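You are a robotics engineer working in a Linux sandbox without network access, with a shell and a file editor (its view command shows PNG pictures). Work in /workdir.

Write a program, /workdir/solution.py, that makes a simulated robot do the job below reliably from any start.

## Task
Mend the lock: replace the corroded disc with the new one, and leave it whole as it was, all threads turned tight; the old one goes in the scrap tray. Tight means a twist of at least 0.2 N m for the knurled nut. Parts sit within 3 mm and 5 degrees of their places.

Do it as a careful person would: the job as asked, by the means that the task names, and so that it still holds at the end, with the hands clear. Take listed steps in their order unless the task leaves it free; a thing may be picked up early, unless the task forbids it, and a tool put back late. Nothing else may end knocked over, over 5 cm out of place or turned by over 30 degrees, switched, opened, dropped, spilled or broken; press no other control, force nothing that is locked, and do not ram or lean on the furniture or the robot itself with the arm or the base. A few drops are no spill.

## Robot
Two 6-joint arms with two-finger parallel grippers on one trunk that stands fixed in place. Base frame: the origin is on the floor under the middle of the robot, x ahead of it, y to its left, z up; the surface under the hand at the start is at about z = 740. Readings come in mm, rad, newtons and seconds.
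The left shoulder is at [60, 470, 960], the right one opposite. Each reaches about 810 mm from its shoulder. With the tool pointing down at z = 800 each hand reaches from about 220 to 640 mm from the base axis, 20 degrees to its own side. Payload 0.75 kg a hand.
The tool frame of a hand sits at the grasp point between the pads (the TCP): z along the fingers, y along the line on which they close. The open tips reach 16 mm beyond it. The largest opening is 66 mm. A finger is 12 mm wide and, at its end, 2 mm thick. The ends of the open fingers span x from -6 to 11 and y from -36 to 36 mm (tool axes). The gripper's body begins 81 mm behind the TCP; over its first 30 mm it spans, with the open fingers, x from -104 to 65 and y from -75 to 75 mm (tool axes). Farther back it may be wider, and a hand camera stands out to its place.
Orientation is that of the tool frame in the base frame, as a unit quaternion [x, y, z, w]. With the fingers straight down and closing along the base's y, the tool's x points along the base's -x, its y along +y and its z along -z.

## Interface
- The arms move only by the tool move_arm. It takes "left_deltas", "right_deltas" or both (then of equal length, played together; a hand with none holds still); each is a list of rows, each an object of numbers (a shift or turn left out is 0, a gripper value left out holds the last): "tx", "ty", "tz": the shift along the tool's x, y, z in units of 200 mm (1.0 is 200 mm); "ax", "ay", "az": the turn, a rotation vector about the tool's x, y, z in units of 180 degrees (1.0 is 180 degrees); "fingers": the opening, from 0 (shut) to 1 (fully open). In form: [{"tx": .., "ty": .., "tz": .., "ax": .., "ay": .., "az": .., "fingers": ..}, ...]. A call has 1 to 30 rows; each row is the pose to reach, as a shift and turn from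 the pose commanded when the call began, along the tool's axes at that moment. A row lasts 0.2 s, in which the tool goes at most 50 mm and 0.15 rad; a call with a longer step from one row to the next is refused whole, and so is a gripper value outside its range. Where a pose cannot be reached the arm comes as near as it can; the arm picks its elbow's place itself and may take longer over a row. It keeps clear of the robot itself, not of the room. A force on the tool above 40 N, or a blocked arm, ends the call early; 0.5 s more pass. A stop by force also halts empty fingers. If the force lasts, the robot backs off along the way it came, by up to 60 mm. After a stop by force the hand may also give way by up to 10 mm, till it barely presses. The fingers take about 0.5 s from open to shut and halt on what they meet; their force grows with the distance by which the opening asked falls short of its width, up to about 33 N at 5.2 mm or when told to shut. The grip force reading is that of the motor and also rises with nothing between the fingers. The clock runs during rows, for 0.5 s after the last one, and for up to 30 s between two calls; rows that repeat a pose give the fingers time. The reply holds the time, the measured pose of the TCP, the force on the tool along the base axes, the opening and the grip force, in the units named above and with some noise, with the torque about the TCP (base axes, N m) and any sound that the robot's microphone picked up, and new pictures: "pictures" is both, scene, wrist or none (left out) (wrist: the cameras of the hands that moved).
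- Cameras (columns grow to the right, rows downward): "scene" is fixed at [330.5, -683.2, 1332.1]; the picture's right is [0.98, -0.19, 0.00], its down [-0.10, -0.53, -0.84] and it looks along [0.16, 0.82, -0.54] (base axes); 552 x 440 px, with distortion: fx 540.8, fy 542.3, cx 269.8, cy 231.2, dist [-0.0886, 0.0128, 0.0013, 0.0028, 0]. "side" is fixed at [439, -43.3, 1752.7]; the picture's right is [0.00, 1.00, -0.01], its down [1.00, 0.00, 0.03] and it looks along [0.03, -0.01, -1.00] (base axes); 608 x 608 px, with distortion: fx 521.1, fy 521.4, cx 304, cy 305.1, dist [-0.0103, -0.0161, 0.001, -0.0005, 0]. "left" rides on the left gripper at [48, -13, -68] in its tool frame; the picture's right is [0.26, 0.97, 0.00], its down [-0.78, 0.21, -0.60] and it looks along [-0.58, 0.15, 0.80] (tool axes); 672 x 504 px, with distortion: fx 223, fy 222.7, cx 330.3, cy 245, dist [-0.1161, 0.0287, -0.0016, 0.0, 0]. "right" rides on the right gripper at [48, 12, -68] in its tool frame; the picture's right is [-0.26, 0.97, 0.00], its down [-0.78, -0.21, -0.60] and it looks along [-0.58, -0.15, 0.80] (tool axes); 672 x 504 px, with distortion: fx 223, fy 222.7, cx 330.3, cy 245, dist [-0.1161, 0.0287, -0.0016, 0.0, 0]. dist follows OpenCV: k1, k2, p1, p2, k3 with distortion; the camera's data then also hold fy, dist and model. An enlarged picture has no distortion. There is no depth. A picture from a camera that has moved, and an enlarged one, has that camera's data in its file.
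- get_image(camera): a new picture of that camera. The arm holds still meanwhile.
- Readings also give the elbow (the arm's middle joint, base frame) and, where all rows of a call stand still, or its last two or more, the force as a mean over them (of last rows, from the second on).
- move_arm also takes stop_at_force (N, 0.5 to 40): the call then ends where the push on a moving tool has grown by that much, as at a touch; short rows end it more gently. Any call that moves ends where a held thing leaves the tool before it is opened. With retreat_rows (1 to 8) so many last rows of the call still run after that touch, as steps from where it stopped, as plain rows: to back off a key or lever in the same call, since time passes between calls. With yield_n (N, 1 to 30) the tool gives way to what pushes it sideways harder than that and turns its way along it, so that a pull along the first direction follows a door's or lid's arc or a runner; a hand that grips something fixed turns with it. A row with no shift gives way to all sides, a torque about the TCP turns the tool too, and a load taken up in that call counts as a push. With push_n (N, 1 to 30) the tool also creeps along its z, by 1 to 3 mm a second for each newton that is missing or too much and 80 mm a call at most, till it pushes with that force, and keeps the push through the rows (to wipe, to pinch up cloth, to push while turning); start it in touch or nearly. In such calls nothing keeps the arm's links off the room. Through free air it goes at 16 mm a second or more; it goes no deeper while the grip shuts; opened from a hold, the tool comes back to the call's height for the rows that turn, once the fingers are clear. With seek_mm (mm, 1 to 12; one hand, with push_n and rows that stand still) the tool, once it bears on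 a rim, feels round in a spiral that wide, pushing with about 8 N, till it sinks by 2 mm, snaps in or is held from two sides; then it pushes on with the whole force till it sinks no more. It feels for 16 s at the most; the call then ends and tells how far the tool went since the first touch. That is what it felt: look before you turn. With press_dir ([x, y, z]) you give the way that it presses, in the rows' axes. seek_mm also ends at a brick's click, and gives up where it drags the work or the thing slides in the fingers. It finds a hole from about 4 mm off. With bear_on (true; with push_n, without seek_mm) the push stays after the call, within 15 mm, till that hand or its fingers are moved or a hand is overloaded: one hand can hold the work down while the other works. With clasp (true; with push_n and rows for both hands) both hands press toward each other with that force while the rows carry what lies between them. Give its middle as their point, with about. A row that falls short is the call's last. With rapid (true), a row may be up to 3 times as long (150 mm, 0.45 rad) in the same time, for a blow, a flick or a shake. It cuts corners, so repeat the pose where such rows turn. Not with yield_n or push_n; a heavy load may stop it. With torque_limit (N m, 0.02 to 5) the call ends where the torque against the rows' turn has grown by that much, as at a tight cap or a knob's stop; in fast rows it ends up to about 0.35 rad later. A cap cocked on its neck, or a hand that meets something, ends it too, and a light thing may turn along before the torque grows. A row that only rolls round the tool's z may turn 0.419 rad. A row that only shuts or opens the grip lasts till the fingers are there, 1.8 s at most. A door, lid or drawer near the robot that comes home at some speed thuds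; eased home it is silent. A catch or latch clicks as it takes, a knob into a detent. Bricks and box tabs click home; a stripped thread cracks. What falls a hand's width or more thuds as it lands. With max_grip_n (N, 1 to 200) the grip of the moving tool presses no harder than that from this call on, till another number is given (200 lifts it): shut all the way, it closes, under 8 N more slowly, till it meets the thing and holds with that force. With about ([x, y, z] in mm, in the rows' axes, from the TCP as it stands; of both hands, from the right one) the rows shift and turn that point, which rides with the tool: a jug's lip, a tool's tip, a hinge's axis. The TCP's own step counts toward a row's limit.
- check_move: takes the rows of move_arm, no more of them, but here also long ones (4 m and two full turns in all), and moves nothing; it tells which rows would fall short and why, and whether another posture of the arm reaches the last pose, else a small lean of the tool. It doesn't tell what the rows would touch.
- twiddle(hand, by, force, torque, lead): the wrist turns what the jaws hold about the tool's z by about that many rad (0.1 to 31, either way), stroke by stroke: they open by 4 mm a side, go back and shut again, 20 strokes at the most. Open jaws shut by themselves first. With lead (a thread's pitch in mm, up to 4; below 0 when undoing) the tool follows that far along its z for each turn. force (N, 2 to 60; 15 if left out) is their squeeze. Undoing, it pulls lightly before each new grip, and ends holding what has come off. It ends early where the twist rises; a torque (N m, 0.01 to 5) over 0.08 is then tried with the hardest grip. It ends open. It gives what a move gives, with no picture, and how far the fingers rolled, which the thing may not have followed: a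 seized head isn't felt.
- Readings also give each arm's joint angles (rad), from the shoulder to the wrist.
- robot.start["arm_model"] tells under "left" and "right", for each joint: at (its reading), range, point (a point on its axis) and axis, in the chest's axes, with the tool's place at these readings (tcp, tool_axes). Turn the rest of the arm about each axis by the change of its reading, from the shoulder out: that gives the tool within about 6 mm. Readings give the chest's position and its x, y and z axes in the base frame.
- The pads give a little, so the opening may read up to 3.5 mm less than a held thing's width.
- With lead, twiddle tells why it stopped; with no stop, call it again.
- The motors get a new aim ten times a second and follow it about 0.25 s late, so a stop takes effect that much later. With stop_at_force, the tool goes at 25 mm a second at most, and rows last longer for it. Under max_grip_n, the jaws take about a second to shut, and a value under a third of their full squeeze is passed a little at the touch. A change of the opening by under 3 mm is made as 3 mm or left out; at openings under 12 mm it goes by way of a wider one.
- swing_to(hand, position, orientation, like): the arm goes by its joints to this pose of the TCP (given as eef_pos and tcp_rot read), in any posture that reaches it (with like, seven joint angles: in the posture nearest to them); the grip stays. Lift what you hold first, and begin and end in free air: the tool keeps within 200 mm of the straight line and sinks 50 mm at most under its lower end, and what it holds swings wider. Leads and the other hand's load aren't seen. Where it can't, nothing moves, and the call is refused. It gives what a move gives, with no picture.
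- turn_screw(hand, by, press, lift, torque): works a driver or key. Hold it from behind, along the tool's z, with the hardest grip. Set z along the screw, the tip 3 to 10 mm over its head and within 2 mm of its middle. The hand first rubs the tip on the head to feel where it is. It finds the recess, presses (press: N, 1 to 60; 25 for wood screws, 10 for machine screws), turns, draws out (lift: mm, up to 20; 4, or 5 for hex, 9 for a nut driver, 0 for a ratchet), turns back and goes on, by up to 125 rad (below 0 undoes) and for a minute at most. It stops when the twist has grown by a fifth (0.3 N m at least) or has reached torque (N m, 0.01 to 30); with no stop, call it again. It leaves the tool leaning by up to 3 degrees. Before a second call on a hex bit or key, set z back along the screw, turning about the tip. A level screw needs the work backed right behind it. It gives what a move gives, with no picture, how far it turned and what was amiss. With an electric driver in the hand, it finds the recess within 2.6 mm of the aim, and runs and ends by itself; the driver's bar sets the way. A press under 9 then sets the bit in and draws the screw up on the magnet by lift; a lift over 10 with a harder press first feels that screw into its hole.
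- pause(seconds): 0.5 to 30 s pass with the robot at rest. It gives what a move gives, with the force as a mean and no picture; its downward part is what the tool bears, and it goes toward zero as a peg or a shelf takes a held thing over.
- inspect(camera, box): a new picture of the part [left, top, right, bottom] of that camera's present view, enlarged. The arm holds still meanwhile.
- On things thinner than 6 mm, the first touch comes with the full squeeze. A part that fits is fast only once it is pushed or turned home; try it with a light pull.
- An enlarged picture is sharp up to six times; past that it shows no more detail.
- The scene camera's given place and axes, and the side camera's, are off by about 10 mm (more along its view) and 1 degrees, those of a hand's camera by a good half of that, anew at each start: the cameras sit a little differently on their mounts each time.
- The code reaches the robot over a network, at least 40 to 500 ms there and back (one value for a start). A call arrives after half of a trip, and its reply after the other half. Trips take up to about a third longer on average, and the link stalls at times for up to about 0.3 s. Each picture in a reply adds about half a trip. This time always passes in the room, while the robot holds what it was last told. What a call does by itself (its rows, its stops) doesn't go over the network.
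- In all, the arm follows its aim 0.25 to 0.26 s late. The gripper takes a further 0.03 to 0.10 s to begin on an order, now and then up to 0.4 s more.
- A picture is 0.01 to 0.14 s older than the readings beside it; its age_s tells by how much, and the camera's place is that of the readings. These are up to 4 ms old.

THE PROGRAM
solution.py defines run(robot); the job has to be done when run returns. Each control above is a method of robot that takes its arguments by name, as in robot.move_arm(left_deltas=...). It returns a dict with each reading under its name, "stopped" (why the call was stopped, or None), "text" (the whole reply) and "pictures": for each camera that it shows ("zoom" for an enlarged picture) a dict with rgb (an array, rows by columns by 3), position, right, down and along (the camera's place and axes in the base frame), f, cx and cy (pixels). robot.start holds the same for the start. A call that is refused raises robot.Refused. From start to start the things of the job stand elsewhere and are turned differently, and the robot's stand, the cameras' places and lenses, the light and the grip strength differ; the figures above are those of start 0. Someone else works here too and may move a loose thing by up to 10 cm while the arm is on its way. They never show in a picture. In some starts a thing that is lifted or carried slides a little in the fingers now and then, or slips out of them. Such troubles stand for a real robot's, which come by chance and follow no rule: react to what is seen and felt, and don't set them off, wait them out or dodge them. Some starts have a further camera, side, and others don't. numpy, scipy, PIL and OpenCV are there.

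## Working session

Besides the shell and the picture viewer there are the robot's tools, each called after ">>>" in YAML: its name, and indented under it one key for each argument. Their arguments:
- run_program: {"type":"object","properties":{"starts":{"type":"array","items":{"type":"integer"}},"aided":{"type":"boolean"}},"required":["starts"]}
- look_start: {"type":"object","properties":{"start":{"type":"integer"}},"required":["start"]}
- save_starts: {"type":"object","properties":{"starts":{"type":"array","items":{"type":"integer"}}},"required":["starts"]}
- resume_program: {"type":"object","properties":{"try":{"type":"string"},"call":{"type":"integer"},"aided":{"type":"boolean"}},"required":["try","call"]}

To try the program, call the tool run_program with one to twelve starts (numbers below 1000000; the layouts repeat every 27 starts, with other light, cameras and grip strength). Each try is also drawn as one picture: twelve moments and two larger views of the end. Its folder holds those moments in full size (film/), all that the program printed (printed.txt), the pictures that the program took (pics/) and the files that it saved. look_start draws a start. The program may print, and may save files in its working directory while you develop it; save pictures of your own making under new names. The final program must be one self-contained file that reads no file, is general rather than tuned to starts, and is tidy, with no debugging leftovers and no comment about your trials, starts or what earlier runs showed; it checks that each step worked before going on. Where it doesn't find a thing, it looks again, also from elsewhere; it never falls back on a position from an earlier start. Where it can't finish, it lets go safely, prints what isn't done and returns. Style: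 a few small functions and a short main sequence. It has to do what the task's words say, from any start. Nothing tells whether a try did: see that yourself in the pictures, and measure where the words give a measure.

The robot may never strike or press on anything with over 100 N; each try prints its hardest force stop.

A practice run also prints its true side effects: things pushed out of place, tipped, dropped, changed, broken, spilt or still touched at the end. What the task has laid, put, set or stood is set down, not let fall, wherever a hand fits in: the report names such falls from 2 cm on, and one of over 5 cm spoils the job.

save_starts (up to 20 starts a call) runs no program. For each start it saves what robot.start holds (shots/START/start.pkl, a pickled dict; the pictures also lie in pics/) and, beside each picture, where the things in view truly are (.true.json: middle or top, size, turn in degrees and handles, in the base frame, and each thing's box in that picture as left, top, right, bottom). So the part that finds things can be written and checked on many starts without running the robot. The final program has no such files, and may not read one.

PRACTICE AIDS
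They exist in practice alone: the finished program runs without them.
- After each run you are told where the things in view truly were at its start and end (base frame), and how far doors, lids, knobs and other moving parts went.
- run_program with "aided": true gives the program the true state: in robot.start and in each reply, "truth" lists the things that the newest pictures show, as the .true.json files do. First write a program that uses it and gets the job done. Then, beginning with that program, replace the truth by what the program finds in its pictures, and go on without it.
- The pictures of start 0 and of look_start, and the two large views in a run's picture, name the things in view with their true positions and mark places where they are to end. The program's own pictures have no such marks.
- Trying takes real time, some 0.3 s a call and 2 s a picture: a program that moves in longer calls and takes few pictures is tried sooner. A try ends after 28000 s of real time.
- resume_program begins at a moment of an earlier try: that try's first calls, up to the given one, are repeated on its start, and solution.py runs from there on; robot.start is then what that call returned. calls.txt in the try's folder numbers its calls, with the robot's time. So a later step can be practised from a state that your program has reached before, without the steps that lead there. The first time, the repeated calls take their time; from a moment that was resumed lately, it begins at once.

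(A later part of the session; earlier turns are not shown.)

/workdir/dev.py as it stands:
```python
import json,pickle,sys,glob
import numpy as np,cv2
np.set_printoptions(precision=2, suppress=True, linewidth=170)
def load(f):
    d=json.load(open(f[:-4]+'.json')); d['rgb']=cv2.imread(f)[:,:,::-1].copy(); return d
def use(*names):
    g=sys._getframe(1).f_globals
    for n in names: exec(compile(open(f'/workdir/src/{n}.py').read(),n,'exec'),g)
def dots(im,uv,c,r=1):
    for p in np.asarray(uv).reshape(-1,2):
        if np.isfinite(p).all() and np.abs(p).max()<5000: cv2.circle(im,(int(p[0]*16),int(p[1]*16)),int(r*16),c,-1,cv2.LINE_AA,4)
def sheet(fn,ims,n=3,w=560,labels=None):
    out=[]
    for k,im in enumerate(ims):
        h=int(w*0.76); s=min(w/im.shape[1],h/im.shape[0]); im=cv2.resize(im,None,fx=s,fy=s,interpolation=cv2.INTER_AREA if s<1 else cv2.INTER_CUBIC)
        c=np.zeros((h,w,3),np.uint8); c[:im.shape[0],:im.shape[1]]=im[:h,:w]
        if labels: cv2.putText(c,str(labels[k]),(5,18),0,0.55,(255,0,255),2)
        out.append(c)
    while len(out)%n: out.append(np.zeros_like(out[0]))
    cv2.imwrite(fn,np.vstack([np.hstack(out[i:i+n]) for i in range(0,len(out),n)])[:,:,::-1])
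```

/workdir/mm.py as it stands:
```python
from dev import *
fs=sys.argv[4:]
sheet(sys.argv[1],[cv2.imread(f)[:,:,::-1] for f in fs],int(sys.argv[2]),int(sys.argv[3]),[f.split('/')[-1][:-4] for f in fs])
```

View /workdir/runs/043_start551/film.png

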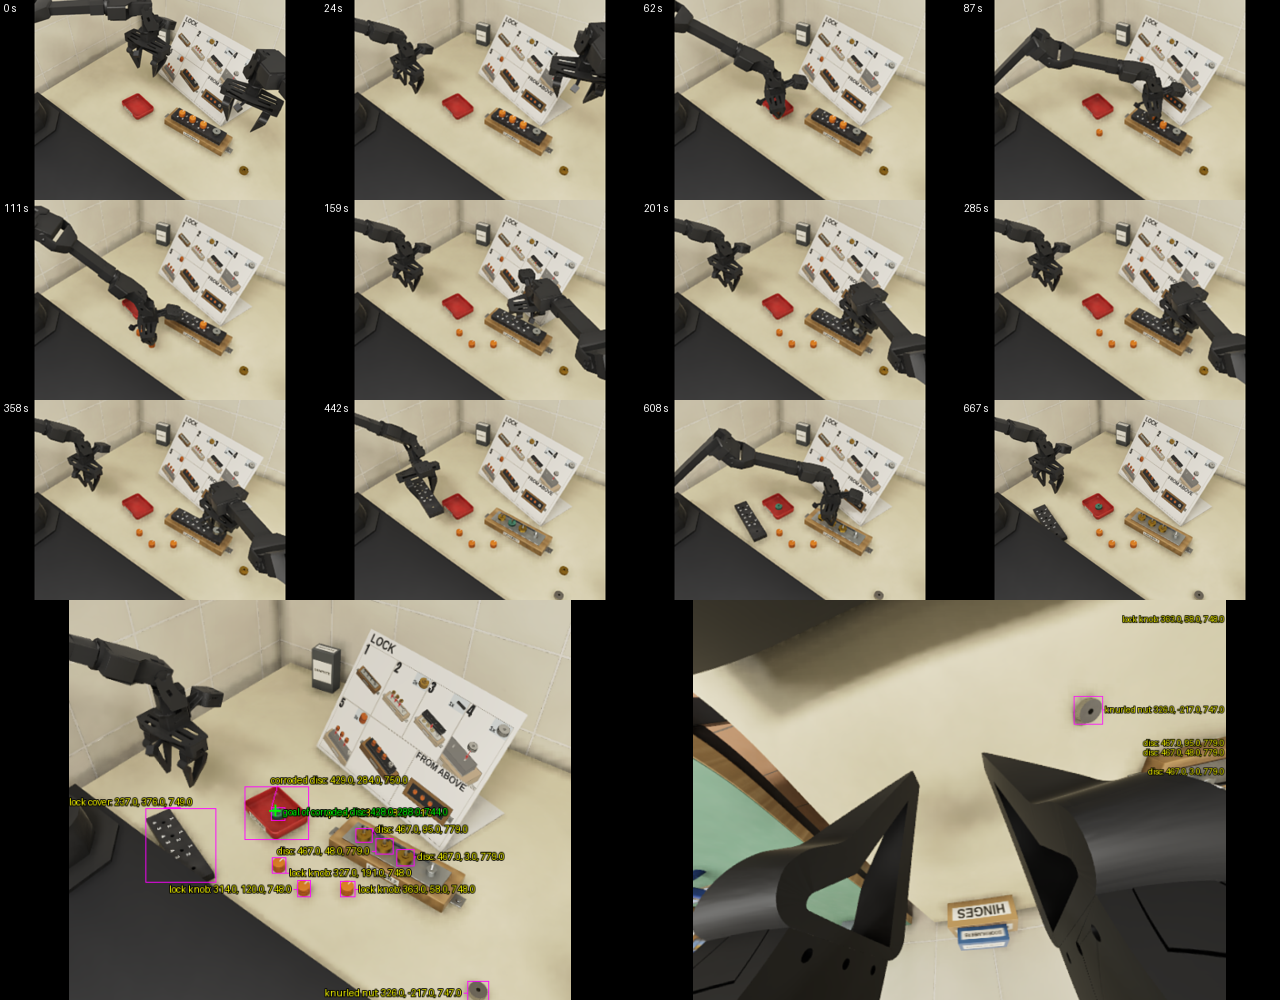

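```bash
cd /workdir; cat src/hand.py src/chain.py
```

```text
TIPS = pose((3.6, 0, 16))
WRIST, REACH = 216.0, 584.0
ROW_KEYS = ("tx", "ty", "tz", "ax", "ay", "az")
FULL_OPENING = 66.0
STIFFNESS = np.array([170, 170, 220, 120, 120, 15]) * 1000.0
# How far (mrad) each joint's aim has to lead it, backward and forward, to get it over its friction and its load:
# a fixed part, and one for every 100 mm that the upper arm, the forearm and the hand reach out.
LEADS = np.array([
    [(-2.5, 0, 0, 0), (-13, -9.5, -5, -0.8), (-9.6, 0, -1, -1.7), (-3, 0, 0, 0), (-4.4, 0, 0, -1), (-4, 0, 0, 0)],
    [(2.5, 0, 0, 0), (6, -2.6, -2.1, -1.6), (5.6, 0, -2, -4.1), (3, 0, 0, 0), (3.4, 0, 0, -2.1), (4, 0, 0, 0)]])


class Trouble(Exception):
    """A step did not work."""


class OutOfRange(Trouble):
    """A move was not made, as the arm can't go that way."""


class Lost(Trouble):
    """A thing was looked for all over the table, in vain."""


def hull(opening):
    """Points on the outside of a hand: fingers, body, bracket and camera."""
    fingers = [(x, side * (opening / 2 + 3 + 0.47 * back), -back) for back in (0, 10, 20, 35, 55, 74)
               for x in (-6 - 0.37 * back, 0, 6 + 0.2 * back) for side in (-1, 1)]
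    body = [(x, y, -97) for x in (-40, 0, 40) for y in (-75, -40, 0, 40, 75)]
    bracket = [(x, y, z) for x, z in ((-70, -97), (-108, -97), (-145, -125)) for y in (-30, 0, 30)]
    camera = [(x, y, z) for x, z in ((30, -88), (56, -72), (75, -100)) for y in (-32, -16, 0, 16, 32)]
    return np.array(fingers + body + bracket + camera, float)


def clearance(place, opening, obstacles):
    """How far a hand in this pose keeps from those obstacles that stand higher than its fingertips."""
    points = carried(place, hull(opening))
    return min([solid.distance(points) for solid in obstacles if solid.top > place[2, 3]], default=np.inf)


class Hand:
    """One arm with its camera. Poses are those of the point between the fingertips, as it truly lies."""

    def __init__(self, robot, side):
        start = robot.start
        self.robot, self.side = robot, side
        self.chain = Chain(start["arm_model"][side], pose(start["chest position"], np.array(start["chest axes"]).T))
        self.chain.tool = self.chain.tool @ TIPS
        self.shoulder = self.chain.points[1]
        self.bones = np.linalg.norm(np.diff(self.chain.points[[1, 2, 4]], axis=0), axis=1)
        self.note(start)
        self.aim, self.bias = self.joints.copy(), np.zeros((2, 6))
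        self.lens = View(start["pictures"][side])
        self.mount = self.read_mount = inverse(self.lens.read) @ self.read
        self.error = np.zeros(6)
        self.part = self.load = None
        self.adrift = False

    def note(self, reply):
        axes = Rotation.from_quat(reply[self.side + "_tcp_rot"]).as_matrix()
        self.note_pose(pose(reply[self.side + "_eef_pos"], axes) @ TIPS,
                       np.array(reply[self.side + "_joint angles"])[Chain.MOVING])
        self.opening = reply[self.side + "_grip_width"]
        self.force = np.array(reply[self.side + "_force"])
        self.torque = np.array(reply[self.side + "_torque"])
        self.text = reply.get("text", "")

    def note_pose(self, read, coarse):
        fine = self.chain.solve(read, coarse)
        self.read, self.joints = read, coarse if fine is None or np.abs(fine - coarse).max() > 0.05 else fine

    def arm(self, place):
        """From the shoulder to the wrist."""
        return place[:3, 3] - WRIST * place[:3, 2] - self.shoulder

    def swivel(self, place):
        """The turn about the vertical from straight ahead to where the arm points."""
        x, y = unit(self.arm(place)[:2])
        return np.array([[x, -y, 0], [y, x, 0], [0, 0, 1]])

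    def twist(self, place):
        """How far the hand is turned about the vertical from where the arm points."""
        return yaw_of(self.swivel(place).T @ -place[:3, :3])

    def truly(self, read):
        shift, twist = self.error.reshape(2, 3) @ self.swivel(read).T
        return pose(read[:3, 3] + shift, turn(twist) @ read[:3, :3])

    def as_read(self, true):
        read = true
        for _ in range(3):
            shift, twist = self.error.reshape(2, 3) @ self.swivel(read).T
            read = pose(true[:3, 3] - shift, turn(-twist) @ true[:3, :3])
        return read

    def correct(self, true, read):
        self.error = (gap(read, true).reshape(2, 3) @ self.swivel(read)).ravel()

    @property
    def now(self):
        return self.truly(self.read)

    @property
    def eye(self):
        return self.now @ inverse(self.mount)

    @property
    def holding(self):
        return self.part is not None and self.opening > self.part.kind.width / 2

    def strain(self, goal):
        """How awkward a pose is for the arm; infinite out of reach, and where the wrist would be straight."""
        if np.linalg.norm(self.arm(goal)) > REACH + 30 or abs(self.twist(goal)) > 1.95:
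            return np.inf
        read, (upper, fore) = self.as_read(goal), self.bones
        arm = self.arm(read)
        span, out = np.linalg.norm(arm), np.linalg.norm(arm[:2])
        if span > REACH or out < 190:
            return np.inf
        forearm = np.arctan2(arm[2], out) - np.arccos((span ** 2 + fore ** 2 - upper ** 2) / (2 * span * fore))
        bend = wrapped(forearm - np.arctan2(read[2, 2], read[:2, 2] @ arm[:2] / out))
        if bend < 0.3:
            return np.inf
        return self.twist(goal) ** 2 + (max(span - REACH + 30, 0) / 12) ** 2 + (max(0.55 - bend, 0) / 0.12) ** 2

    def leads(self, joints):
        """The least and the greatest lead of each joint in this posture."""
        links = self.chain.frames(joints)
        places = [carried(links[k], self.chain.points[k]) for k in (1, 2, 4)] + [(links[-1] @ self.chain.tool)[:3, 3]]
        reaches = np.diff(places, axis=0)[:, :2] @ unit((places[2] - places[0])[:2]) / 100
        return np.sort(LEADS @ np.r_[1, reaches] / 1000 + self.bias, axis=0)

    def obey(self, call, aim, **arguments):
        """Makes a call that moves the arm to this aim. After a stop, the commanded pose is unknown."""
        try:
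            reply = call(**arguments)
        except self.robot.Refused as refusal:
            raise OutOfRange(f"the {self.side} arm refused a move: {refusal}")
        self.note(reply)
        self.aim = np.array(aim)
        LOG(self, 'send', reply)  # DEV
        if reply["stopped"]:
            self.aim, self.adrift = self.joints.copy(), True
            raise Trouble(f"the {self.side} arm was stopped: {reply['stopped']}")
        if self.part is not None and not self.holding:
            raise Trouble(f"the {self.part.kind.name} slipped out of the {self.side} hand")

    def send(self, aims, opening=None, **options):
        """Plays these joint aims, one a row."""
        back = TIPS @ inverse(self.chain.pose(self.aim))
        rows = []
        for aim in aims:
            step = gap(np.eye(4), back @ self.chain.pose(aim) @ inverse(TIPS))
            rows.append(dict(zip(ROW_KEYS, (step / ([200] * 3 + [np.pi] * 3)).tolist())))
            if opening is not None:
                rows[-1]["fingers"] = min(1.0, opening / FULL_OPENING)
        self.obey(self.robot.move_arm, aims[-1], **{self.side + "_deltas": rows}, **options)

    def easy_aim(self, joints):
        return joints + self.leads(joints).mean(0)

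    def swing(self, aim):
        """Goes by the joints to this aim, which is then known to be the commanded one."""
        tool = self.chain.pose(aim) @ inverse(TIPS)
        self.obey(self.robot.swing_to, aim, hand=self.side, position=tool[:3, 3].tolist(),
                  orientation=Rotation.from_matrix(tool[:3, :3]).as_quat().tolist(), like=np.insert(aim, 2, 0).tolist())
        self.adrift = False

    def joints_for(self, goal, near, slack=0.0):
        """Joint angles for a pose, which may be drawn in toward the shoulder by slack to get within reach."""
        read = self.as_read(goal)
        arm = self.arm(read)
        read[:2, 3] -= unit(arm[:2]) * np.clip(np.linalg.norm(arm) - REACH - 10, 0, slack)
        joints = self.chain.solve(read, near)
        if joints is None or joints[2] < 0.3:
            raise OutOfRange(f"the {self.side} arm does not reach {goal[:3, 3].round()}")
        return joints

    def course(self, goals, pace, spin):
        """Joint angles, one set a row, along straight lines through these poses."""
        course, start = [self.joints], self.now
        for goal in goals:
            step = gap(start, goal)
            rows = int(np.ceil(1.3 * max(np.linalg.norm(step[:3]) / pace, np.linalg.norm(step[3:]) / spin, 0.5)))
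            for share in np.arange(1, rows + 1) / rows:
                eased = share - 0.6 * np.sin(2 * np.pi * share) / (2 * np.pi) if rows > 2 else share
                course.append(self.joints_for(between(start, goal, eased), course[-1], 150 * (share < 1)))
            start = goal
        return np.array(course)

    def aims_along(self, course):
        """Aims that lead each joint through a course by as much as it trails."""
        lead, aims = np.clip(self.aim - self.joints, *self.leads(self.joints)), []
        for before, joints in zip(course, course[1:]):
            low, high = self.leads(joints)
            wanted = np.clip(lead + (joints - before) * 500 * (high - low), low, high)
            if np.abs(wanted - lead)[1] > 0.02 or not aims:
                aims.append(before + lead + 0.75 * (wanted - lead))
            lead = wanted
            aims.append(joints + lead)
        return aims

    def move(self, *goals, pace=25.0, spin=0.09, opening=None, free=True, **options):
        """Goes through these poses; free means that nothing is touched, so that the arm shows how it trails."""
        course = self.course(goals, pace, spin)
        aims, most = self.aims_along(course), 0.4 if options.get("rapid") else 0.14
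        aims = list(short_steps(self.chain, self.aim, aims + aims[-1:] * 2 * free, most))
        for first in range(0, len(aims), 30):
            self.send(aims[first:first + 30], opening, **options)
        if free and not self.adrift:
            pushed = np.isclose(self.aim - course[-1], self.leads(course[-1]))
            late = np.clip(course[-1] - self.joints, -0.01, 0.01) * (0.1, 0.25, 0.15, 0, 0.1, 0)
            self.bias = np.clip(self.bias + pushed * late, -0.012, 0.012)

    def lower(self, goal):
        """Goes on straight down in short steps, to the height of this pose or till something bears the hand."""
        free = self.force[2]
        for _ in range(int((self.now[2, 3] - goal[2, 3]) / 2.5) + 4):
            above = self.now[2, 3] - goal[2, 3]
            if above < 0.7 or self.force[2] > free + 3.5:
                return
            step = np.linalg.solve(self.chain.slopes(self.joints)[0], np.r_[-UP * np.clip(above, 1.5, 3), 0, 0, 0])
            self.send([self.aim + step] * 3)

    def push_down(self, newtons):
        """Presses harder by about this much, and gives way to what pushes sideways."""
        push = np.r_[self.force[:2] / 2, -newtons]
        self.send([self.aim + self.chain.slopes(self.joints)[0][:3].T @ push / STIFFNESS] * 2)

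    def seek(self):
        """Presses lightly down and feels round for a pin. After that, the commanded pose is only roughly known."""
        with contextlib.suppress(Trouble):
            self.send([self.aim] * 3, push_n=8, seek_mm=4, press_dir=(-self.now[2, :3]).tolist())
        self.relax()
        self.aim, self.adrift = self.easy_aim(self.joints), True

    def relax(self):
        """Gives way till the hand barely pushes or pulls."""
        for _ in range(8):
            if np.linalg.norm(self.force) < 8:
                break
            self.push_down(np.clip(2 - self.force[2], -8, 8))

    def tug(self):
        """Pulls gently at what the hand holds, and tells whether that is fast."""
        start = self.now[2, 3]
        for _ in range(14):
            self.push_down(-3)
            SAY('tug', round(self.now[2, 3] - start, 1), self.force)  # DEV
            if self.now[2, 3] > start + 4.5:
                return False
            if self.force[2] < -11:
                break
        self.relax()
        return True

    def grip(self, opening, force=200):
        self.send([self.aim] * 3, opening, max_grip_n=force)

    def look(self, points=None, margin=0):
        """A picture from this hand, enlarged round these points of the room."""
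        if points is None:
            view = View(self.robot.get_image(camera=self.side)["pictures"][self.side])
        else:
            size = self.lens.size
            spots = np.clip(self.lens.pixels(carried(inverse(self.eye), points)), 0, size)
            low, high = spots.min(0) - margin, spots.max(0) + margin
            half = size * np.clip(((high - low) / size).max(), 1 / 6, 0.62) / 2
            middle = np.clip((low + high) / 2, half, size - half)
            box = [int(edge) for edge in (*middle - half, *middle + half)]
            view = View(self.robot.inspect(camera=self.side, box=box)["pictures"]["zoom"])
        self.note_pose(view.read @ self.read_mount, self.joints)
        LOG(self, 'look', view)  # DEV
        return view

    def fingers(self):
        return fingers_in_view(self.mount, self.opening)

    def in_the_way(self):
        """The fingers and what they hold, as things that hide others."""
        if self.part is None:
            return self.fingers()
        return self.fingers() + [([self.part.kind.bulk(1)], self.mount @ self.load)]

    def find_fingers(self):
        """Learns how the camera sits on the hand, from the fingertips in its picture."""
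        edges = finger_edges(self.opening)
        view = self.look(carried(self.now, edges[:, :3]), 40)
        for spacing, width in ((1.5, 8), (1.35, 5), (1.2, 4)):
            start, _ = best_shift(view, self.mount, edges, lattice((18, 15, 21), spacing), width)
            mount, share = fit(view, start, lambda seen, reach: edge_matches(view, seen, edges, reach),
                               [10] * 3 + [0.005] * 3, (12, 8, 5, 3, 2))
            DRAW(view, mount, edge_matches(view, mount, edges, 2), f'fingers {share:.2f} {inverse(mount)[:3,3]}')  # DEV
            if share > 0.85:
                self.mount = mount
                return True
        return False

    def see_load(self):
        """Measures how the part lies in the fingers; tells whether it shows there as it should."""
        kind = self.part.kind
        view = self.look(carried(self.now @ self.load, block(*np.minimum(kind.size[:2] + 5, 48), 0, kind.size[2])), 10)
        for reach in (4, 12):
            seen, share = fit_part(view, self.mount @ self.load, kind, self.fingers(), reach, 0.04)
            NOTE_LOAD(self, view, seen, share, 1.0)  # DEV
            if share > 0.5:
                self.load = inverse(self.mount) @ seen
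                return True
        return False


class Chain:
    """The six moving joints of one arm."""
    MOVING = [0, 1, 3, 4, 5, 6]

    def __init__(self, model, chest):
        self.rest = np.array(model["at"])[self.MOVING]
        self.range = np.array(model["range"])[self.MOVING]
        self.points = carried(chest, np.array(model["point"])[self.MOVING])
        self.axes = unit(np.array(model["axis"])[self.MOVING]) @ chest[:3, :3].T
        self.tool = chest @ pose(model["tcp"], Rotation.from_matrix(np.array(model["tool_axes"]).T).as_matrix())

    def frames(self, joints):
        links = [np.eye(4)]
        for point, axes in zip(self.points, turn(self.axes * (joints - self.rest)[:, None])):
            links.append(links[-1] @ pose(point - axes @ point, axes))
        return links

    def pose(self, joints):
        return self.frames(joints)[-1] @ self.tool

    def slopes(self, joints):
        """The tool's shift and turn for a turn of each joint, and the tool's pose."""
        links = self.frames(joints)
        tool = links[-1] @ self.tool
        axes = np.array([link[:3, :3] @ axis for link, axis in zip(links, self.axes)])
        points = np.array([carried(link, point) for link, point in zip(links, self.points)])
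        return np.vstack([np.cross(axes, tool[:3, 3] - points).T, axes.T]), tool

    def solve(self, goal, near):
        """Joint angles for a pose of the tool, or None where it is out of reach."""
        joints = np.array(near, float)
        for _ in range(40):
            slopes, tool = self.slopes(joints)
            step = np.linalg.lstsq(slopes, gap(tool, goal), rcond=1e-9)[0]
            size = np.abs(step).max()
            joints = np.clip(joints + step * min(1.0, 0.25 / (size + 1e-12)), *self.range.T)
            if size < 1e-6:
                return joints
        return None


def leaning(place, heading, lean):
    """Tool pose with the fingers down, their tips swung out toward the heading."""
    return pose(place, turn(UP * heading) @ turn([0, -lean, 0]) @ np.diag([-1.0, 1.0, -1.0]))


def short_steps(chain, start, aims, spin):
    """The same way through these joint aims, in steps that fit in a row."""
    for aim in aims:
        step = gap(chain.pose(start), chain.pose(aim))
        count = int(max(np.linalg.norm(step[:3]) / 44, np.linalg.norm(step[3:]) / spin)) + 1
        yield from np.linspace(start, aim, count + 1)[1:]
        start = aim
```

```bash
cd /workdir; cat src/parts.py; cat src/dev2.py
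```

```text
# Colours against the table's own, as logarithms: red over green, green over blue, and green. Gleam pales some.
TINTS = {"table": [(0, 0, 0)], "shade": [(0.04, 0.1, -0.45)], "paper": [(-0.03, -0.14, 0.07)],
         "wood": [(0.22, 0.3, -0.6)], "orange": [(0.44, 0.72, -0.42), (0.4, 0.48, -0.38), (0.2, 0.2, -0.15)],
         "green": [(-0.54, 0.06, -0.5)], "brass": [(0.26, 0.89, -0.71), (0.16, 0.78, -0.2), (0.03, 0.36, 0.05)],
         "red": [(1.05, -0.04, -1.14)], "grey": [(0.02, -0.06, -0.45)], "black": [(0, -0.13, -1.1)]}


@dataclass(eq=False)
class Kind:
    """A sort of thing. Its origin is the middle of its underside; x points to its key, a notch or a mark."""
    name: str
    colours: tuple
    body: list
    key: Solid = None
    under: tuple = ()       # what shows only when it has toppled
    rings: tuple = (0, 0)   # radius of a hub or bore that tells its top, or its underside, from the other
    hold: float = 0.0       # height of the fingertips on it
    width: float = 0.0
    opening: float = 0.0
    headings: tuple = tuple(range(-180, 180, 10))       # ways in which it lies firmly in the fingers
    on_lock: tuple = ()     # those that suit on the lock, where not all do
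    catch: float = 0.0      # height over its seat at which it meets the tip of its pin
    rest: float = 0.0       # height over its seat to which it slides by itself
    righted: "Kind" = None  # of a toppled part: what a quarter turn back about its y axis makes of it

    @property
    def solids(self):
        return self.body + [self.key] * (self.key is not None)

    @property
    def size(self):
        """Half its depth, half its length, and its height."""
        return np.vstack([solid.corners for solid in self.body]).max(0)

    @property
    def proper(self):
        """The same sort of thing, the right way up."""
        return self if self.righted is None else self.righted.proper

    @property
    def oblong(self):
        return self.size[1] > 1.2 * self.size[0]

    def bulk(self, margin=0.0):
        """A plain solid round it."""
        depth, length, height = self.size + margin
        return Solid(block(depth, length, -margin, height) if self.oblong
                     else drum((depth, -margin), (depth, height), count=16))


def face(corners, cue, spacing=1.0):
    """A flat mark, hole or face on a part, which hides nothing."""
    return Solid([(x, y, z - k) for x, y, z in corners for k in (0, 0.01)], cue, spacing, opaque=False)


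def slot(inner, outer, half, height):
    return [(x, y, height) for x in (inner, outer) for y in (-half, half)]


def disc(name, colour, cue):
    body = [Solid(drum((15, 0), (15, 9)), cue, 1.5), Solid(drum((7, 9), (7, 12))),
            face(drum((15, 9.02)), ANY, 1.5), face(drum((3.5, 12.02), count=20), ANY)]
    under = (face(drum((15, -0.02)), ANY, 1.5), face(drum((3.5, -0.02), count=20), ANY))
    return Kind(name, (colour,), body, face(slot(9.5, 14.8, 2.5, 9.05), ANY, 0.6), under, rings=(7, 0),
                hold=3.5, width=30, opening=38, headings=tuple(np.arange(-157.5, 180, 45)), on_lock=(-67.5, 67.5),
                catch=27)


DISC, NEW_DISC = disc("disc", "brass", ANY), disc("new disc", "brass", WARM)
OLD_DISC = disc("corroded disc", "green", COOL)
KNOB = Kind("knob", ("orange",),
            body=[Solid(drum((12.62, 0), (12.62, 10.5), (12.23, 14.8), (11.76, 16.42), (10.8, 17)), WARM, 1.5)],
            key=face(slot(3.0, 11.0, 0.94, 17.2), COOL, 0.6),
            under=(face(drum((3.2, -0.05), count=20), DARK), face(drum((12.7, 11.4)), ANY, 1.5)),
            rings=(0, 3.2), hold=4.5, width=25, opening=40, catch=9, rest=1.3)
NUT = Kind("nut", ("grey", "shade"),
           body=[Solid(drum((14, 4), (14, 14)), ANY, 2.5), face(drum((13.9, 14.05)), ANY, 1.5),
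                 face(drum((3.25, 14.05), count=20), DARK)],
           under=(Solid(drum((8.9, 0), (8.9, 4)), ANY, 1.5), face(drum((13.9, 3.95)), ANY, 1.5),
                  face(drum((3.25, -0.05), count=20), ANY)),
           rings=(0, 8.9), hold=6, width=28, opening=42, catch=11, rest=6)
COVER = Kind("cover", ("black", "grey"), [Solid(block(26.75, 104.1, 0, 17.5), DULL, 3)], hold=4, width=54, opening=66,
             headings=(-90, 90), catch=12.5)
TRAY = Kind("scrap tray", ("red",), [Solid(block(45, 60, 0, 22))])
TRAY_FLOOR = 4.0

# The lock's own frame lies on the table under the middle of the cover; y runs from the nut to the knobs.
DISC_SEAT, COVER_SEAT, NUT_SEAT, KNOB_SEAT = 33.0, 32.0, 50.0, 51.0
WOOD = Solid(block(41.2, 124.8, 0, 27.5, (28.4, 0.9)), WARM, 3)
WOOD_BULK = Solid(WOOD.corners)
SHUT = Solid(block(26.75, 104.1, 29, 49.5), DULL, 3)
LID = face(block(26.5, 103.85, 49.65), ANY, 3)
PLATE = Solid(block(26.7, 104, 29, 32.3), COOL, 3)
FENCE = Solid([(x, y, z) for x in (19.2, 23) for y in (-60.5, 88.4) for z in (32, 35.1)], DARK, 3)
PIN = [Solid(drum((3, 33), (3, 58.5), (2, 60), count=16)), face(drum((2, 60.1), count=16), ANY, 0.7)]
BARE_STUD = Solid(drum((3, 49.6), (3, 58.5), (2, 60), y=STUD, count=16), BRIGHT, 0.5)
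LOCK_BULK = [WOOD, Solid(block(12, 148, 0, 8)), Solid(block(27, 104, 0, 35)),
             *(Solid(drum((4, 0), (4, 62), y=y, count=8)) for y in (*SPINDLES, STUD))]


def placed(solids, place):
    return [Solid(carried(place, solid.corners), solid.cue, solid.spacing, solid.opaque) for solid in solids]


def attitudes(kind):
    """A round part as it stands, as it lies on its side with its top toward x, and as it lies upside down."""
    radius, _, height = kind.size
    whole = [*kind.body, *kind.under]
    side = replace(kind, body=placed(whole, pose((-height / 2, 0, radius), turn([0, np.pi / 2, 0]))), key=None,
                   hold=radius - 5, headings=(0, 180), righted=kind)
    flipped = replace(kind, body=placed(whole, pose((0, 0, height), turn([0, np.pi, 0]))), key=None,
                      hold=4, headings=KNOB.headings, righted=side)
    return kind, side, flipped


def matcher(view, solids, others, numerals=None):
    """What a fit goes by: the outline of these solids and, given their height, the cover's numerals."""
    def match(seen, reach):
        matches = edge_matches(view, seen, outline(solids, seen, others), reach)
        if numerals is None:
            return matches
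        above = [solid for solid in solids if solid.top > numerals + 1]
        return np.vstack([matches, numeral_matches(view, seen, numerals, [(above, seen), *others], 1.5 * reach)])
    return match


def keyed(view, seen, kind, others):
    """The part turned about its axis to where its notch or mark shows best."""
    edges = kind.key.outline(inverse(seen)[:3, 3])
    turned, merits = [seen @ upright((0, 0, 0), yaw) for yaw in np.radians(np.arange(0, 360, 2))], []
    for option in turned:
        spots, normals = across(view, option, edges)
        width = 0.6 * view.focal[0] / option[2, 3]
        inner, outer = view.sample(spots - width * normals), view.sample(spots + width * normals)
        clear = np.minimum(np.linalg.norm(inner - outer, axis=1) / 25, 1) * agreement(inner, outer, edges[:, 6:])
        merits.append(np.mean(clear * (edges[:, 0] < edges[:, 0].max() - 0.1)))
    merits = np.array(merits) * ~hidden(np.array([carried(option, edges[:, :3].mean(0)) for option in turned]), others)
    return turned[merits.argmax()]


def fit_part(view, start, kind, others, reach, tilt):
    """A part's pose in the camera's frame, from a start within reach (mm), and the share of its outline that shows."""
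    middle, scale = (0, 0, kind.size[2] / 2), view.focal[0] / start[2, 3]
    shifts = lattice((reach, reach, min(reach, 6)), max(0.6, reach / 12))
    seen, _ = best_shift(view, start, outline(kind.body, start, others), shifts, max(3, max(0.8, reach / 20) * scale))
    match = matcher(view, kind.body, others, 18 if kind is COVER else None)
    leeway = [4, 4, 4, tilt, tilt, 0.08 if kind.oblong else 1e-3]
    seen, share = fit(view, seen, match, leeway, (14, 9, 6, 4, 3), middle)
    if kind.key is None or share < 0.3:
        return seen, share
    seen, leeway = keyed(view, seen, kind, others), [1, 1, 1, tilt / 3, tilt / 3, 0.1]
    return fit(view, seen, matcher(view, kind.solids, others), leeway, (4, 3, 3), middle)[0], share


def shows_ring(view, seen, radius, height):
    """Whether an edge runs along a fair share of this circle on a part."""
    circles = np.reshape(drum(*[(r, height) for r in radius + np.arange(-1.3, 1.4, 0.2)], count=120), (-1, 120, 3))
    tones = cv2.blur(view.sample(view.pixels(carried(seen, circles))), (7, 1))
    return np.percentile(np.linalg.norm(tones[3:] - tones[:-3], axis=2).max(0), 70) > 8.5


def recognise(view, start, kind, others, reach, loose, any_way):
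    """The way of lying, and the pose, with which a part best explains a picture; and the share of it that was found."""
    guesses = [(kind, np.eye(4))]
    if kind is COVER and loose:
        # Its numerals repeat from one spindle to the next, so it is tried at each such shift.
        ends = [upright((0, k * (SPINDLES[0] - SPINDLES[1]), 0), yaw) for k in (0, -1, 1, -2, 2) for yaw in (0, np.pi)]
        middle, rolls = pose(UP * kind.size[2] / 2), (0, -0.2, 0.2, -0.4, 0.4) if any_way else [0]
        guesses = [(kind, end @ middle @ pose(axes=turn([0, roll, 0])) @ inverse(middle))
                   for end in ends for roll in rolls]
    elif any_way:
        proper, side, flipped = attitudes(kind.proper)
        ringed, plain = (proper, flipped) if proper.rings[0] else (flipped, proper)
        seen = fit_part(view, start, ringed, others, reach, 0.03)[0]
        guesses = [(ringed if shows_ring(view, seen, max(kind.rings), ringed.size[2]) else plain, np.eye(4))]
        guesses += [(side, upright((0, 0, 0), yaw)) for yaw in np.radians(np.arange(0, 360, 15))]
    options = []
    for kind, shift in guesses:
        seen, share = fit_part(view, start @ shift, kind, others, reach, 0.1 if kind is COVER and any_way else 0.03)
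        numerals = len(numeral_matches(view, seen, 18, others, 2)) / 2 if kind is COVER else 3
        share *= numerals >= 3
        options.append((share + numerals / 30, kind, seen, share))
    return max(options, key=lambda option: option[0])[1:]


import pickle, time
np.set_printoptions(precision=1, suppress=True, linewidth=200)
RECORD=[]; COUNT={'calls':0,'draw':0,'t0':time.time()}; RESUME=None
class Counting:
    def __init__(s,robot): s.r=robot; s.start=robot.start; s.Refused=robot.Refused; s.last=robot.start; s.truth=None
    def __getattr__(s,name):
        def call(**kw):
            COUNT['calls']+=1; s.last=getattr(s.r,name)(**kw)
            if s.last.get('truth'): s.truth=s.last['truth']
            return s.last
        return call
OUT=open('dev.txt','w')
def SAY(*a):
    print(f"[{COUNT['calls']}]",*a,file=OUT,flush=True)
    if time.time()-COUNT['t0']>LIMIT and a[0]!='END real': print('OUT OF TIME'); raise SystemExit
LIMIT=3300
def LOG(h,kind,x):
    e=dict(call=COUNT['calls'],kind=kind,side=h.side,aim=h.aim.copy(),joints=h.joints.copy(),read=h.read.copy(),now=h.now,lead=h.leads(h.joints),bias=h.bias.copy(),mount=h.mount.copy(),opening=h.opening,force=h.force,torque=h.torque,load=h.load,part=h.part and h.part.kind.name,truth=h.robot.last.get('truth'))
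    if kind=='send':
        e['time']=x['time']; heard=[l for l in x['text'].split('\n') if l.startswith('heard')]
        if x['stopped'] or heard: SAY('!!',h.side,'t',x['time'],h.now[:3,3],'F',h.force,'w',h.opening,x['stopped'],heard)
    RECORD.append(e)
def DRAW(view,seen,m,label):
    im=view.rgb.copy()
    if len(m):
        ok=(m[:,7]>0)&(np.abs(misses(view,seen,m))<1.5)
        for p,o in zip(view.pixels(carried(seen,m[:,:3])),ok): cv2.circle(im,(int(p[0]*16),int(p[1]*16)),14,(0,255,0) if o else (255,0,0),-1,cv2.LINE_AA,4)
    cv2.putText(im,label,(5,im.shape[0]-8),0,0.5,(255,0,255),2); COUNT['draw']+=1
    cv2.imwrite(f"d{COUNT['calls']:04d}_{COUNT['draw']:03d}.jpg",im[:,:,::-1])
def NEAR(robot,name,p):
    name={'new disc':'disc','corroded disc':'disc'}.get(name,name)
    t=[t for t in (robot.last.get('truth') or []) if name in t['name'] and 'centre' in t and 'goal' not in t['name']]
    t=sorted(t,key=lambda t:np.linalg.norm(np.array(t['centre'])-p))[:1]
    return ' '.join(f"T{np.round(t['centre'],1)} z{t['foot_top_z'][0]} y{t['yaw']} t{t['tilt']}" for t in t)
def TRUTH(h): return NEAR(h.robot,h.part.kind.name,(h.now@h.load)[:3,3])
def NOTE_SIGHT(b,h,v,T,sh,match,reach):
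    d=gap(h.now,b.lock@inverse(T)@h.mount); SAY('  sight',h.side[0],reach,round(sh,2),d[:3],np.degrees(d[3:])); DRAW(v,T,match(T,3),f'sight {sh:.2f}')
def NOTE_LOAD(h,v,T,sh,cl):
    d=gap(h.now@h.load,h.eye@T); SAY('  load',h.part.kind.name,round(sh,2),round(float(cl),2),d[:3],np.degrees(d[3:]),'w',h.opening); DRAW(v,T,matcher(v,h.part.kind.solids,h.fingers())(T,3),f'load {sh:.2f}')
def ATT(k): return 'up' if k.righted is None else 'side' if k.oblong else 'flip'
def NOTE_PART(h,part,kind,place,v,T,sh,others):
    Q=h.eye@T; d=gap(place,Q); SAY('  examine',kind.name,ATT(kind),round(sh,2),d[:3],np.degrees(d[3:]),'at',Q[:3,3],np.degrees(yaw_of(Q)).round(1),NEAR(h.robot,kind.name,Q[:3,3])); DRAW(v,T,matcher(v,kind.solids,others)(T,3),f'part {ATT(kind)} {sh:.2f}')
    RECORD[-1].update(start=inverse(h.eye)@place,what=kind.name,lock=inverse(h.eye)@BENCH[0].lock,shut=BENCH[0].cover.fitted)
BENCH=[None]
KINDS={k.name:k for k in (DISC,NEW_DISC,OLD_DISC,KNOB,NUT,COVER,TRAY)}
def STATE(b):
    T=b.things(); ix=lambda L,x:None if x is None else L.index(x)
    return dict(calls=COUNT['calls'],lock=b.lock,table=b.table,bare=b.bare,backdrop=[s.corners for s in b.backdrop],busy=ix(b.hands,b.busy),old=ix(T,b.old_disc),
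      things=[dict(kind=t.kind.name,offset=t.offset,fitted=t.fitted,fallen=t.fallen,lift=t.lift,place=t.place,error=t.error,fitting=t.fitting and (ix(b.hands,t.fitting[0]),t.fitting[1])) for t in T],
      hands=[{k:getattr(h,k) for k in ('aim','joints','read','bias','mount','opening','error','adrift')} for h in b.hands])
STATES={}
def STEP(b,count,steps):
    BENCH[0]=b
    if RESUME and count<RESUME[1]: return True
    if RESUME and count==RESUME[1]:
        s=pickle.load(open(f'/workdir/runs/{RESUME[0]}/states.pkl','rb'))[count]; T=b.things(); COUNT['calls']=s['calls']
        b.lock,b.table,b.bare=s['lock'],s['table'],s['bare'][-len(CELLS):]; b.backdrop=[Solid(c) for c in s.get('backdrop',[])]; b.busy=None if s['busy'] is None else b.hands[s['busy']]; b.old_disc=None if s['old'] is None else T[s['old']]
        for t,d in zip(T,s['things']):
            t.__dict__.update(d); t.kind=KINDS[d['kind']]; t.fitting=d['fitting'] and (b.hands[d['fitting'][0]],d['fitting'][1])
        for h,d in zip(b.hands,s['hands']): h.__dict__.update(d)
        if not b.nut.fitted: b.nut.lift=6.0
        PATCH(b)
    STATES[count]=pickle.loads(pickle.dumps(STATE(b))); pickle.dump(STATES,open('states.pkl','wb')); pickle.dump(RECORD,open('log.pkl','wb'))
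    SAY('=====',count,steps[count][0],'t',b.hands[0].robot.last.get('time'),'real',round(time.time()-COUNT['t0']))
    if count==STOP_AT: raise SystemExit
STOP_AT=None; PATCH=lambda b:None
_run=run
def run(robot):
    if RESUME: robot.start=pickle.load(open(f'/workdir/runs/{RESUME[0]}/start.pkl','rb'))
    pickle.dump(dict(robot.start),open('start.pkl','wb'))
    try: _run(Counting(robot))
    except SystemExit: pass
    except Exception as e:
        import traceback; SAY('CRASH',traceback.format_exc()); print('CRASH',repr(e))
    finally: pickle.dump(RECORD,open('log.pkl','wb')); SAY('END real',round(time.time()-COUNT['t0']))
```

```bash
cd /workdir; cat an64.py; for n in 033 036 037 040 041 042; do python3 an64.py $n 2>&1 | tail -15; done; cat runs/043_start551/calls.txt | tail -30 | cut -c1-200
```

```text
# where loose things jump while no hand holds them
import sys,glob,pickle,numpy as np
np.set_printoptions(precision=0,suppress=True)
for f in [f for p in sys.argv[1].split(',') for f in sorted(glob.glob(f'runs/{p}_*/log.pkl'))]:
    R=pickle.load(open(f,'rb')); prev=None
    for e in R:
        T=[t for t in (e.get('truth') or []) if 'centre' in t and 'goal' not in t['name'] and t['name']!='leaflet']
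        if prev is not None and e['part'] is None and prev[1]['part'] is None:
            for t in T:
                same=[np.array(p['centre']) for p in prev[0] if p['name']==t['name']]; now=[np.array(p['centre']) for p in T if p['name']==t['name']]
                if same and len(same)==len(now) and t['centre'][2]<760:
                    gone=[s for s in same if min(np.linalg.norm(s-n) for n in now)>12]
                    if min(np.linalg.norm(s-t['centre']) for s in same)>12 and len(gone)==1 and gone[0][2]<760 and np.linalg.norm(gone[0]-t['centre'])<115:
                        print(f[5:-8],e['call'],t['name'],gone[0],'->',np.array(t['centre']),'hand',prev[1]['now'][:3,3]-gone[0],'->',e['now'][:3,3]-gone[0],e['side'][0])
        prev=(T,e)
033_start249 282 disc [329. -19. 746.] -> [332.  34. 746.] hand [-2. -4. 57.] -> [-2. -7. 25.] l
033_start251 345 lock cover [317.   9. 749.] -> [273.  99. 749.] hand [-4.  5. 56.] -> [-2.  3. 20.] l
033_start252 324 lock cover [323. 349. 749.] -> [282. 399. 749.] hand [-8.  1. 57.] -> [-3. -2. 22.] l
033_start256 1008 lock knob [413. 210. 748.] -> [462. 231. 748.] hand [ 2.  6. 56.] -> [ 1.  7. 20.] l
036_start302 283 disc [553.  17. 746.] -> [568.  73. 746.] hand [-2. -1. 90.] -> [-1. -1. 55.] l
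036_start302 285 disc [569.  78. 746.] -> [578. 111. 746.] hand [-18. -62.  55.] -> [-18. -62.  89.] l
036_start316 289 lock cover [327.  27. 749.] -> [284.  92. 749.] hand [-70. -48.  18.] -> [-68. -47.  15.] r
036_start316 290 lock cover [284.  92. 749.] -> [276. 104. 749.] hand [ -25. -112.   15.] -> [ -26. -112.   85.] r
037_start313 642 lock knob [304. 273. 748.] -> [322. 336. 748.] hand [ 0.  3. 58.] -> [ 0. -3. 25.] l
037_start352 280 disc [ 277. -110.  746.] -> [ 324. -132.  746.] hand [-3. 13. 90.] -> [-3. 14. 58.] r
037_start363 262 disc [564. -82. 746.] -> [ 617. -119.  746.] hand [ 1.  2. 58.] -> [ 2.  1. 27.] r
037_start363 263 disc [ 617. -119.  746.] -> [ 642. -137.  746.] hand [-51.  38.  27.] -> [-52.  38.  28.] r
037_start367 510 lock knob [309. 213. 748.] -> [370. 190. 748.] hand [ 5.  2. 57.] -> [ 4.  6. 26.] l
037_start370 277 lock cover [311. -11. 749.] -> [295.  50. 749.] hand [63. 60. 21.] -> [63. 59. 14.] r
037_start374 587 lock knob [352. 206. 748.] -> [294. 153. 749.] hand [ 0. -1. 90.] -> [-0. -1. 58.] l
037_start374 589 lock knob [291. 150. 749.] -> [281. 140. 748.] hand [60. 54. 56.] -> [60. 55. 89.] l
040_start385 531 lock knob [354. 208. 748.] -> [343. 283. 749.] hand [-2. -3. 85.] -> [-2. -2. 58.] l
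041_start406 296 lock cover [317.   5. 749.] -> [333. -93. 749.] hand [ -43. -111.   49.] -> [ -43. -112.   18.] r
041_start410 530 lock knob [329. 181. 748.] -> [310. 271. 748.] hand [-3. -1. 57.] -> [-7. -4. 20.] l
041_start413 330 lock cover [570. 333. 749.] -> [654. 317. 749.] hand [-2.  2. 55.] -> [-1.  0. 18.] l
041_start416 326 disc [375.  13. 746.] -> [396. -25. 746.] hand [ 2.  1. 56.] -> [ 1.  0. 25.] l
041_start424 255 disc [ 615. -213.  746.] -> [ 667. -241.  746.] hand [-8.  2. 90.] -> [-7.  1. 58.] r
041_start424 257 disc [ 672. -243.  746.] -> [ 703. -259.  746.] hand [-65.  32.  58.] -> [-65.  32.  57.] r
042_start437 254 disc [553.  17. 746.] -> [551. -41. 746.] hand [-9. -7. 89.] -> [-8. -8. 56.] l
042_start437 256 disc [551. -41. 746.] -> [550. -71. 746.] hand [-7. 51. 55.] -> [-7. 51. 54.] l
313 613.5 s move_arm
314 613.7 s inspect
315 614.2 s inspect
316 616.8 s move_arm
317 620.5 s move_arm
318 621.5 s swing_to
319 623.2 s move_arm
320 623.5 s inspect
321 628.2 s inspect
322 633.3 s move_arm
323 637.9 s move_arm
324 638.8 s swing_to
325 639.1 s get_image
326 640.4 s inspect
327 646.5 s move_arm
328 647.6 s move_arm
329 649.0 s move_arm
330 650.1 s move_arm
331 651.5 s move_arm
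332 652.7 s move_arm
333 654.0 s move_arm
334 655.2 s move_arm
335 656.5 s move_arm
336 657.7 s move_arm
337 659.1 s move_arm
338 660.2 s move_arm
339 663.0 s move_arm
340 663.9 s swing_to
341 665.5 s move_arm
342 666.4 s swing_to
```

```bash
cd /workdir; python3 mm.py v/b.png 2 640 start0/pics/000_scene.png start0/pics/000_side.png runs/043_start551/film/10_608s.png runs/043_start551/film/11_667s.png; ls runs/043_start551/pics | tail -12
```

```text
362_zoom.json
362_zoom.png
363_zoom.json
363_zoom.png
368_zoom.json
368_zoom.png
369_zoom.json
369_zoom.png
373_left.json
373_left.png
374_zoom.json
374_zoom.png
```

View /workdir/v/b.png

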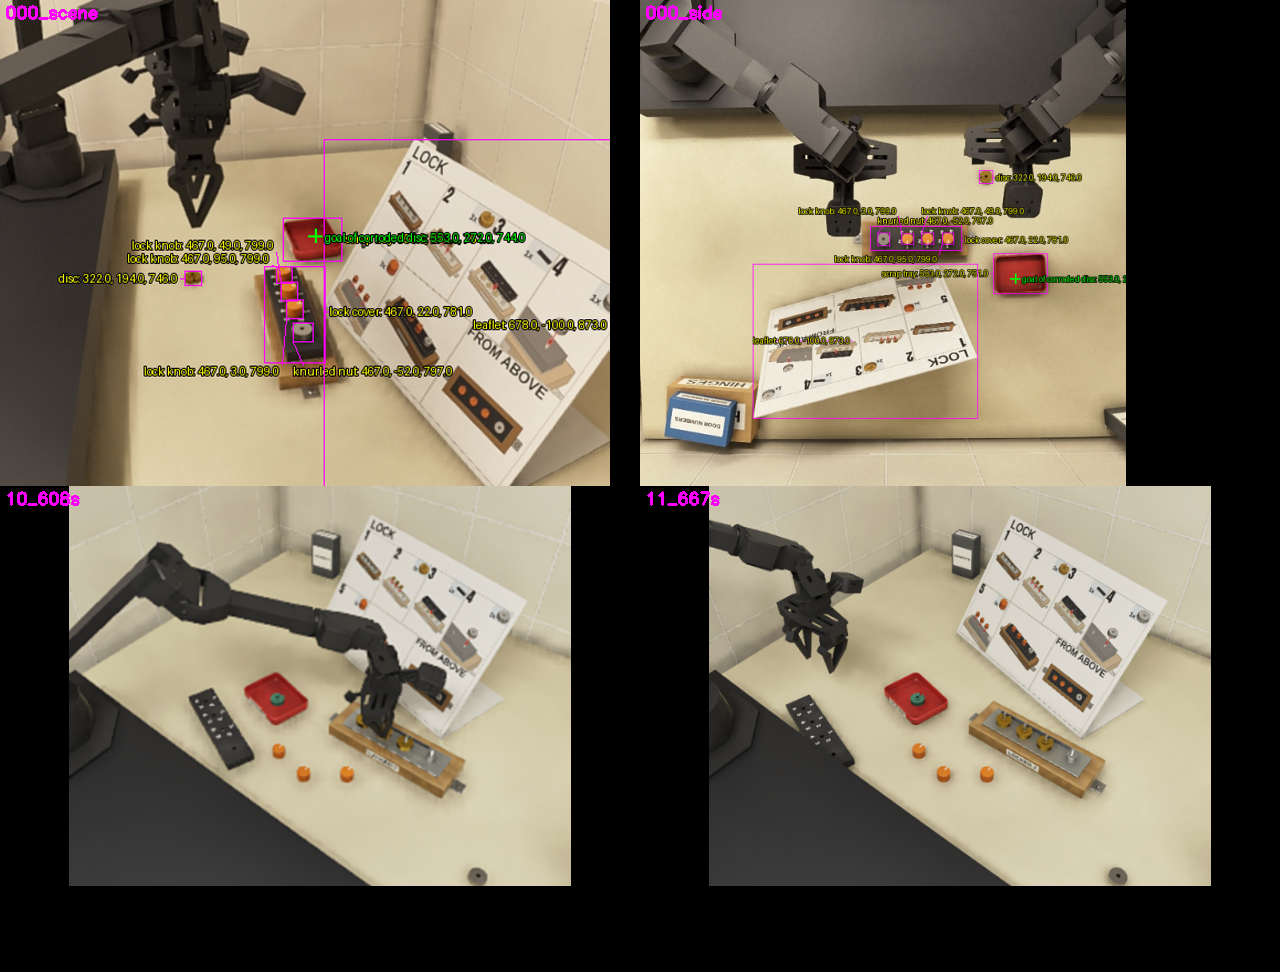

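```bash
cd /workdir; cat an25.py | head -40; cat src/geo.py | head -120; ls shots | wc -l; python3 - <<'E'
from PIL import Image
a=Image.open('start0/pics/000_scene.png').crop((0,110,160,440)).resize((480,990),Image.LANCZOS)
b=Image.open('start0/pics/000_side.png').crop((200,100,330,170)).resize((780,420),Image.LANCZOS)
import numpy as np
c=Image.new('RGB',(1260,990)); c.paste(a,(0,0)); c.paste(b,(480,0))
c=Image.fromarray((255*(np.array(c)/255.)**0.55).astype('uint8')); c.save('v/b.png')
E
```

```text
from dev import *
import os
use('geo','edges','marks','parts','chart','chain','hand','bench')
def looks(run):
    log={e['call']:e for e in pickle.load(open(f'runs/{run}/log.pkl','rb')) if e['kind']=='look'}
    F=[f for f in sorted(glob.glob(f'runs/{run}/pics/*.png'),key=lambda f:int(os.path.basename(f).split('_')[0])) if '/000_' not in f]
    for e,f in zip(log.values(),F): e['f']=f
    return log
PAL=np.array([(230,230,200),(150,150,130),(255,255,255),(140,90,40),(255,140,0),(200,200,0),(0,160,0),(200,0,0),(120,120,160),(20,20,20),(0,0,90)],np.uint8)
def charted(e,z=748):
    v=View(load(e['f'])); return v,chart(v,e['now']@inverse(e['mount']),fingers_in_view(e['mount'],e['opening']),z)
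if __name__=='__main__':
    ims=[];lab=[]
    for a in sys.argv[1:]:
        r,c=a.split(':'); e=looks(r if '_' in r else '028_start'+r)[int(c)]; v,n=charted(e); ims+=[v.rgb,PAL[n][::-1,::-1][:,100:500]]; lab+=[a,'']
    sheet('v/a.png',ims,4,480,lab)
import contextlib
import itertools
from dataclasses import dataclass, replace

import cv2
import numpy as np
from scipy.spatial import ConvexHull
from scipy.spatial.transform import Rotation

UP = np.array([0.0, 0.0, 1.0])


def pose(place=(0, 0, 0), axes=np.eye(3)):
    matrix = np.eye(4)
    matrix[:3, :3], matrix[:3, 3] = axes, place
    return matrix


def turn(vector):
    return Rotation.from_rotvec(vector).as_matrix()


def upright(place, yaw=0.0):
    return pose(place, turn(UP * yaw))


def yaw_of(matrix):
    return np.arctan2(matrix[1, 0], matrix[0, 0])


def wrapped(angle):
    return (angle + np.pi) % (2 * np.pi) - np.pi


def raised(place, height):
    return pose(UP * height) @ place


def nudge(step):
    return pose(step[:3], turn(step[3:6]))


def inverse(matrix):
    return np.linalg.inv(matrix)


def carried(matrix, points):
    return np.asarray(points, float) @ matrix[:3, :3].T + matrix[:3, 3]


def gap(start, end):
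    """Shift and turn, along the room's axes, from one pose to another."""
    twist = Rotation.from_matrix(end[:3, :3] @ start[:3, :3].T).as_rotvec()
    return np.r_[end[:3, 3] - start[:3, 3], twist]


def between(start, end, share):
    step = gap(start, end) * share
    return pose(start[:3, 3] + step[:3], turn(step[3:]) @ start[:3, :3])


def unit(vectors):
    return vectors / np.maximum(np.linalg.norm(vectors, axis=-1, keepdims=True), 1e-9)


class View:
    """A picture with its lens; points are given in the camera's frame."""

    def __init__(self, picture):
        self.rgb = np.asarray(picture["rgb"])
        self.focal = np.array([picture["f"], picture.get("fy", picture["f"])], float)
        self.centre = np.array([picture["cx"], picture["cy"]], float)
        self.dist = np.array(picture.get("dist", [0] * 5), float)
        axes = np.array([picture["right"], picture["down"], picture["along"]], float).T
        self.read = pose(picture["position"], Rotation.from_matrix(axes).as_matrix())
        self.size = np.array(self.rgb.shape[1::-1])
        self.tone = cv2.GaussianBlur(np.sqrt(self.rgb.astype(np.float32) + 8) * 16, (0, 0), 0.9)

    def pixels(self, points):
        flat = points[..., :2] / np.maximum(points[..., 2:], 1.0)
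        x, y = flat[..., 0], flat[..., 1]
        k1, k2, p1, p2, _ = self.dist
        r2 = np.minimum(x * x + y * y, 9.0)
        radial = 1 + r2 * (k1 + k2 * r2)
        bent = np.stack([x * radial + 2 * p1 * x * y + p2 * (r2 + 2 * x * x),
                         y * radial + 2 * p2 * x * y + p1 * (r2 + 2 * y * y)], -1)
        return bent * self.focal + self.centre

    def rays(self, pixels):
        pixels = np.asarray(pixels, float).reshape(-1, 2)
        rays = np.c_[(pixels - self.centre) / self.focal, np.ones(len(pixels))]
        for _ in range(20):
            rays[:, :2] += 0.8 * (pixels - self.pixels(rays * 100)) / self.focal
        return rays

    def shows(self, pixels, margin=2):
        return ((pixels > margin) & (pixels < self.size - 1 - margin)).all(-1)

    def sample(self, pixels, image=None):
        image = self.tone if image is None else image
        grid = pixels.reshape(-1, pixels.shape[-2], 2).astype(np.float32)
        found = cv2.remap(image, grid, None, cv2.INTER_LINEAR, borderMode=cv2.BORDER_REPLICATE)
        return found.reshape(pixels.shape[:-1] + image.shape[2:])
27
```

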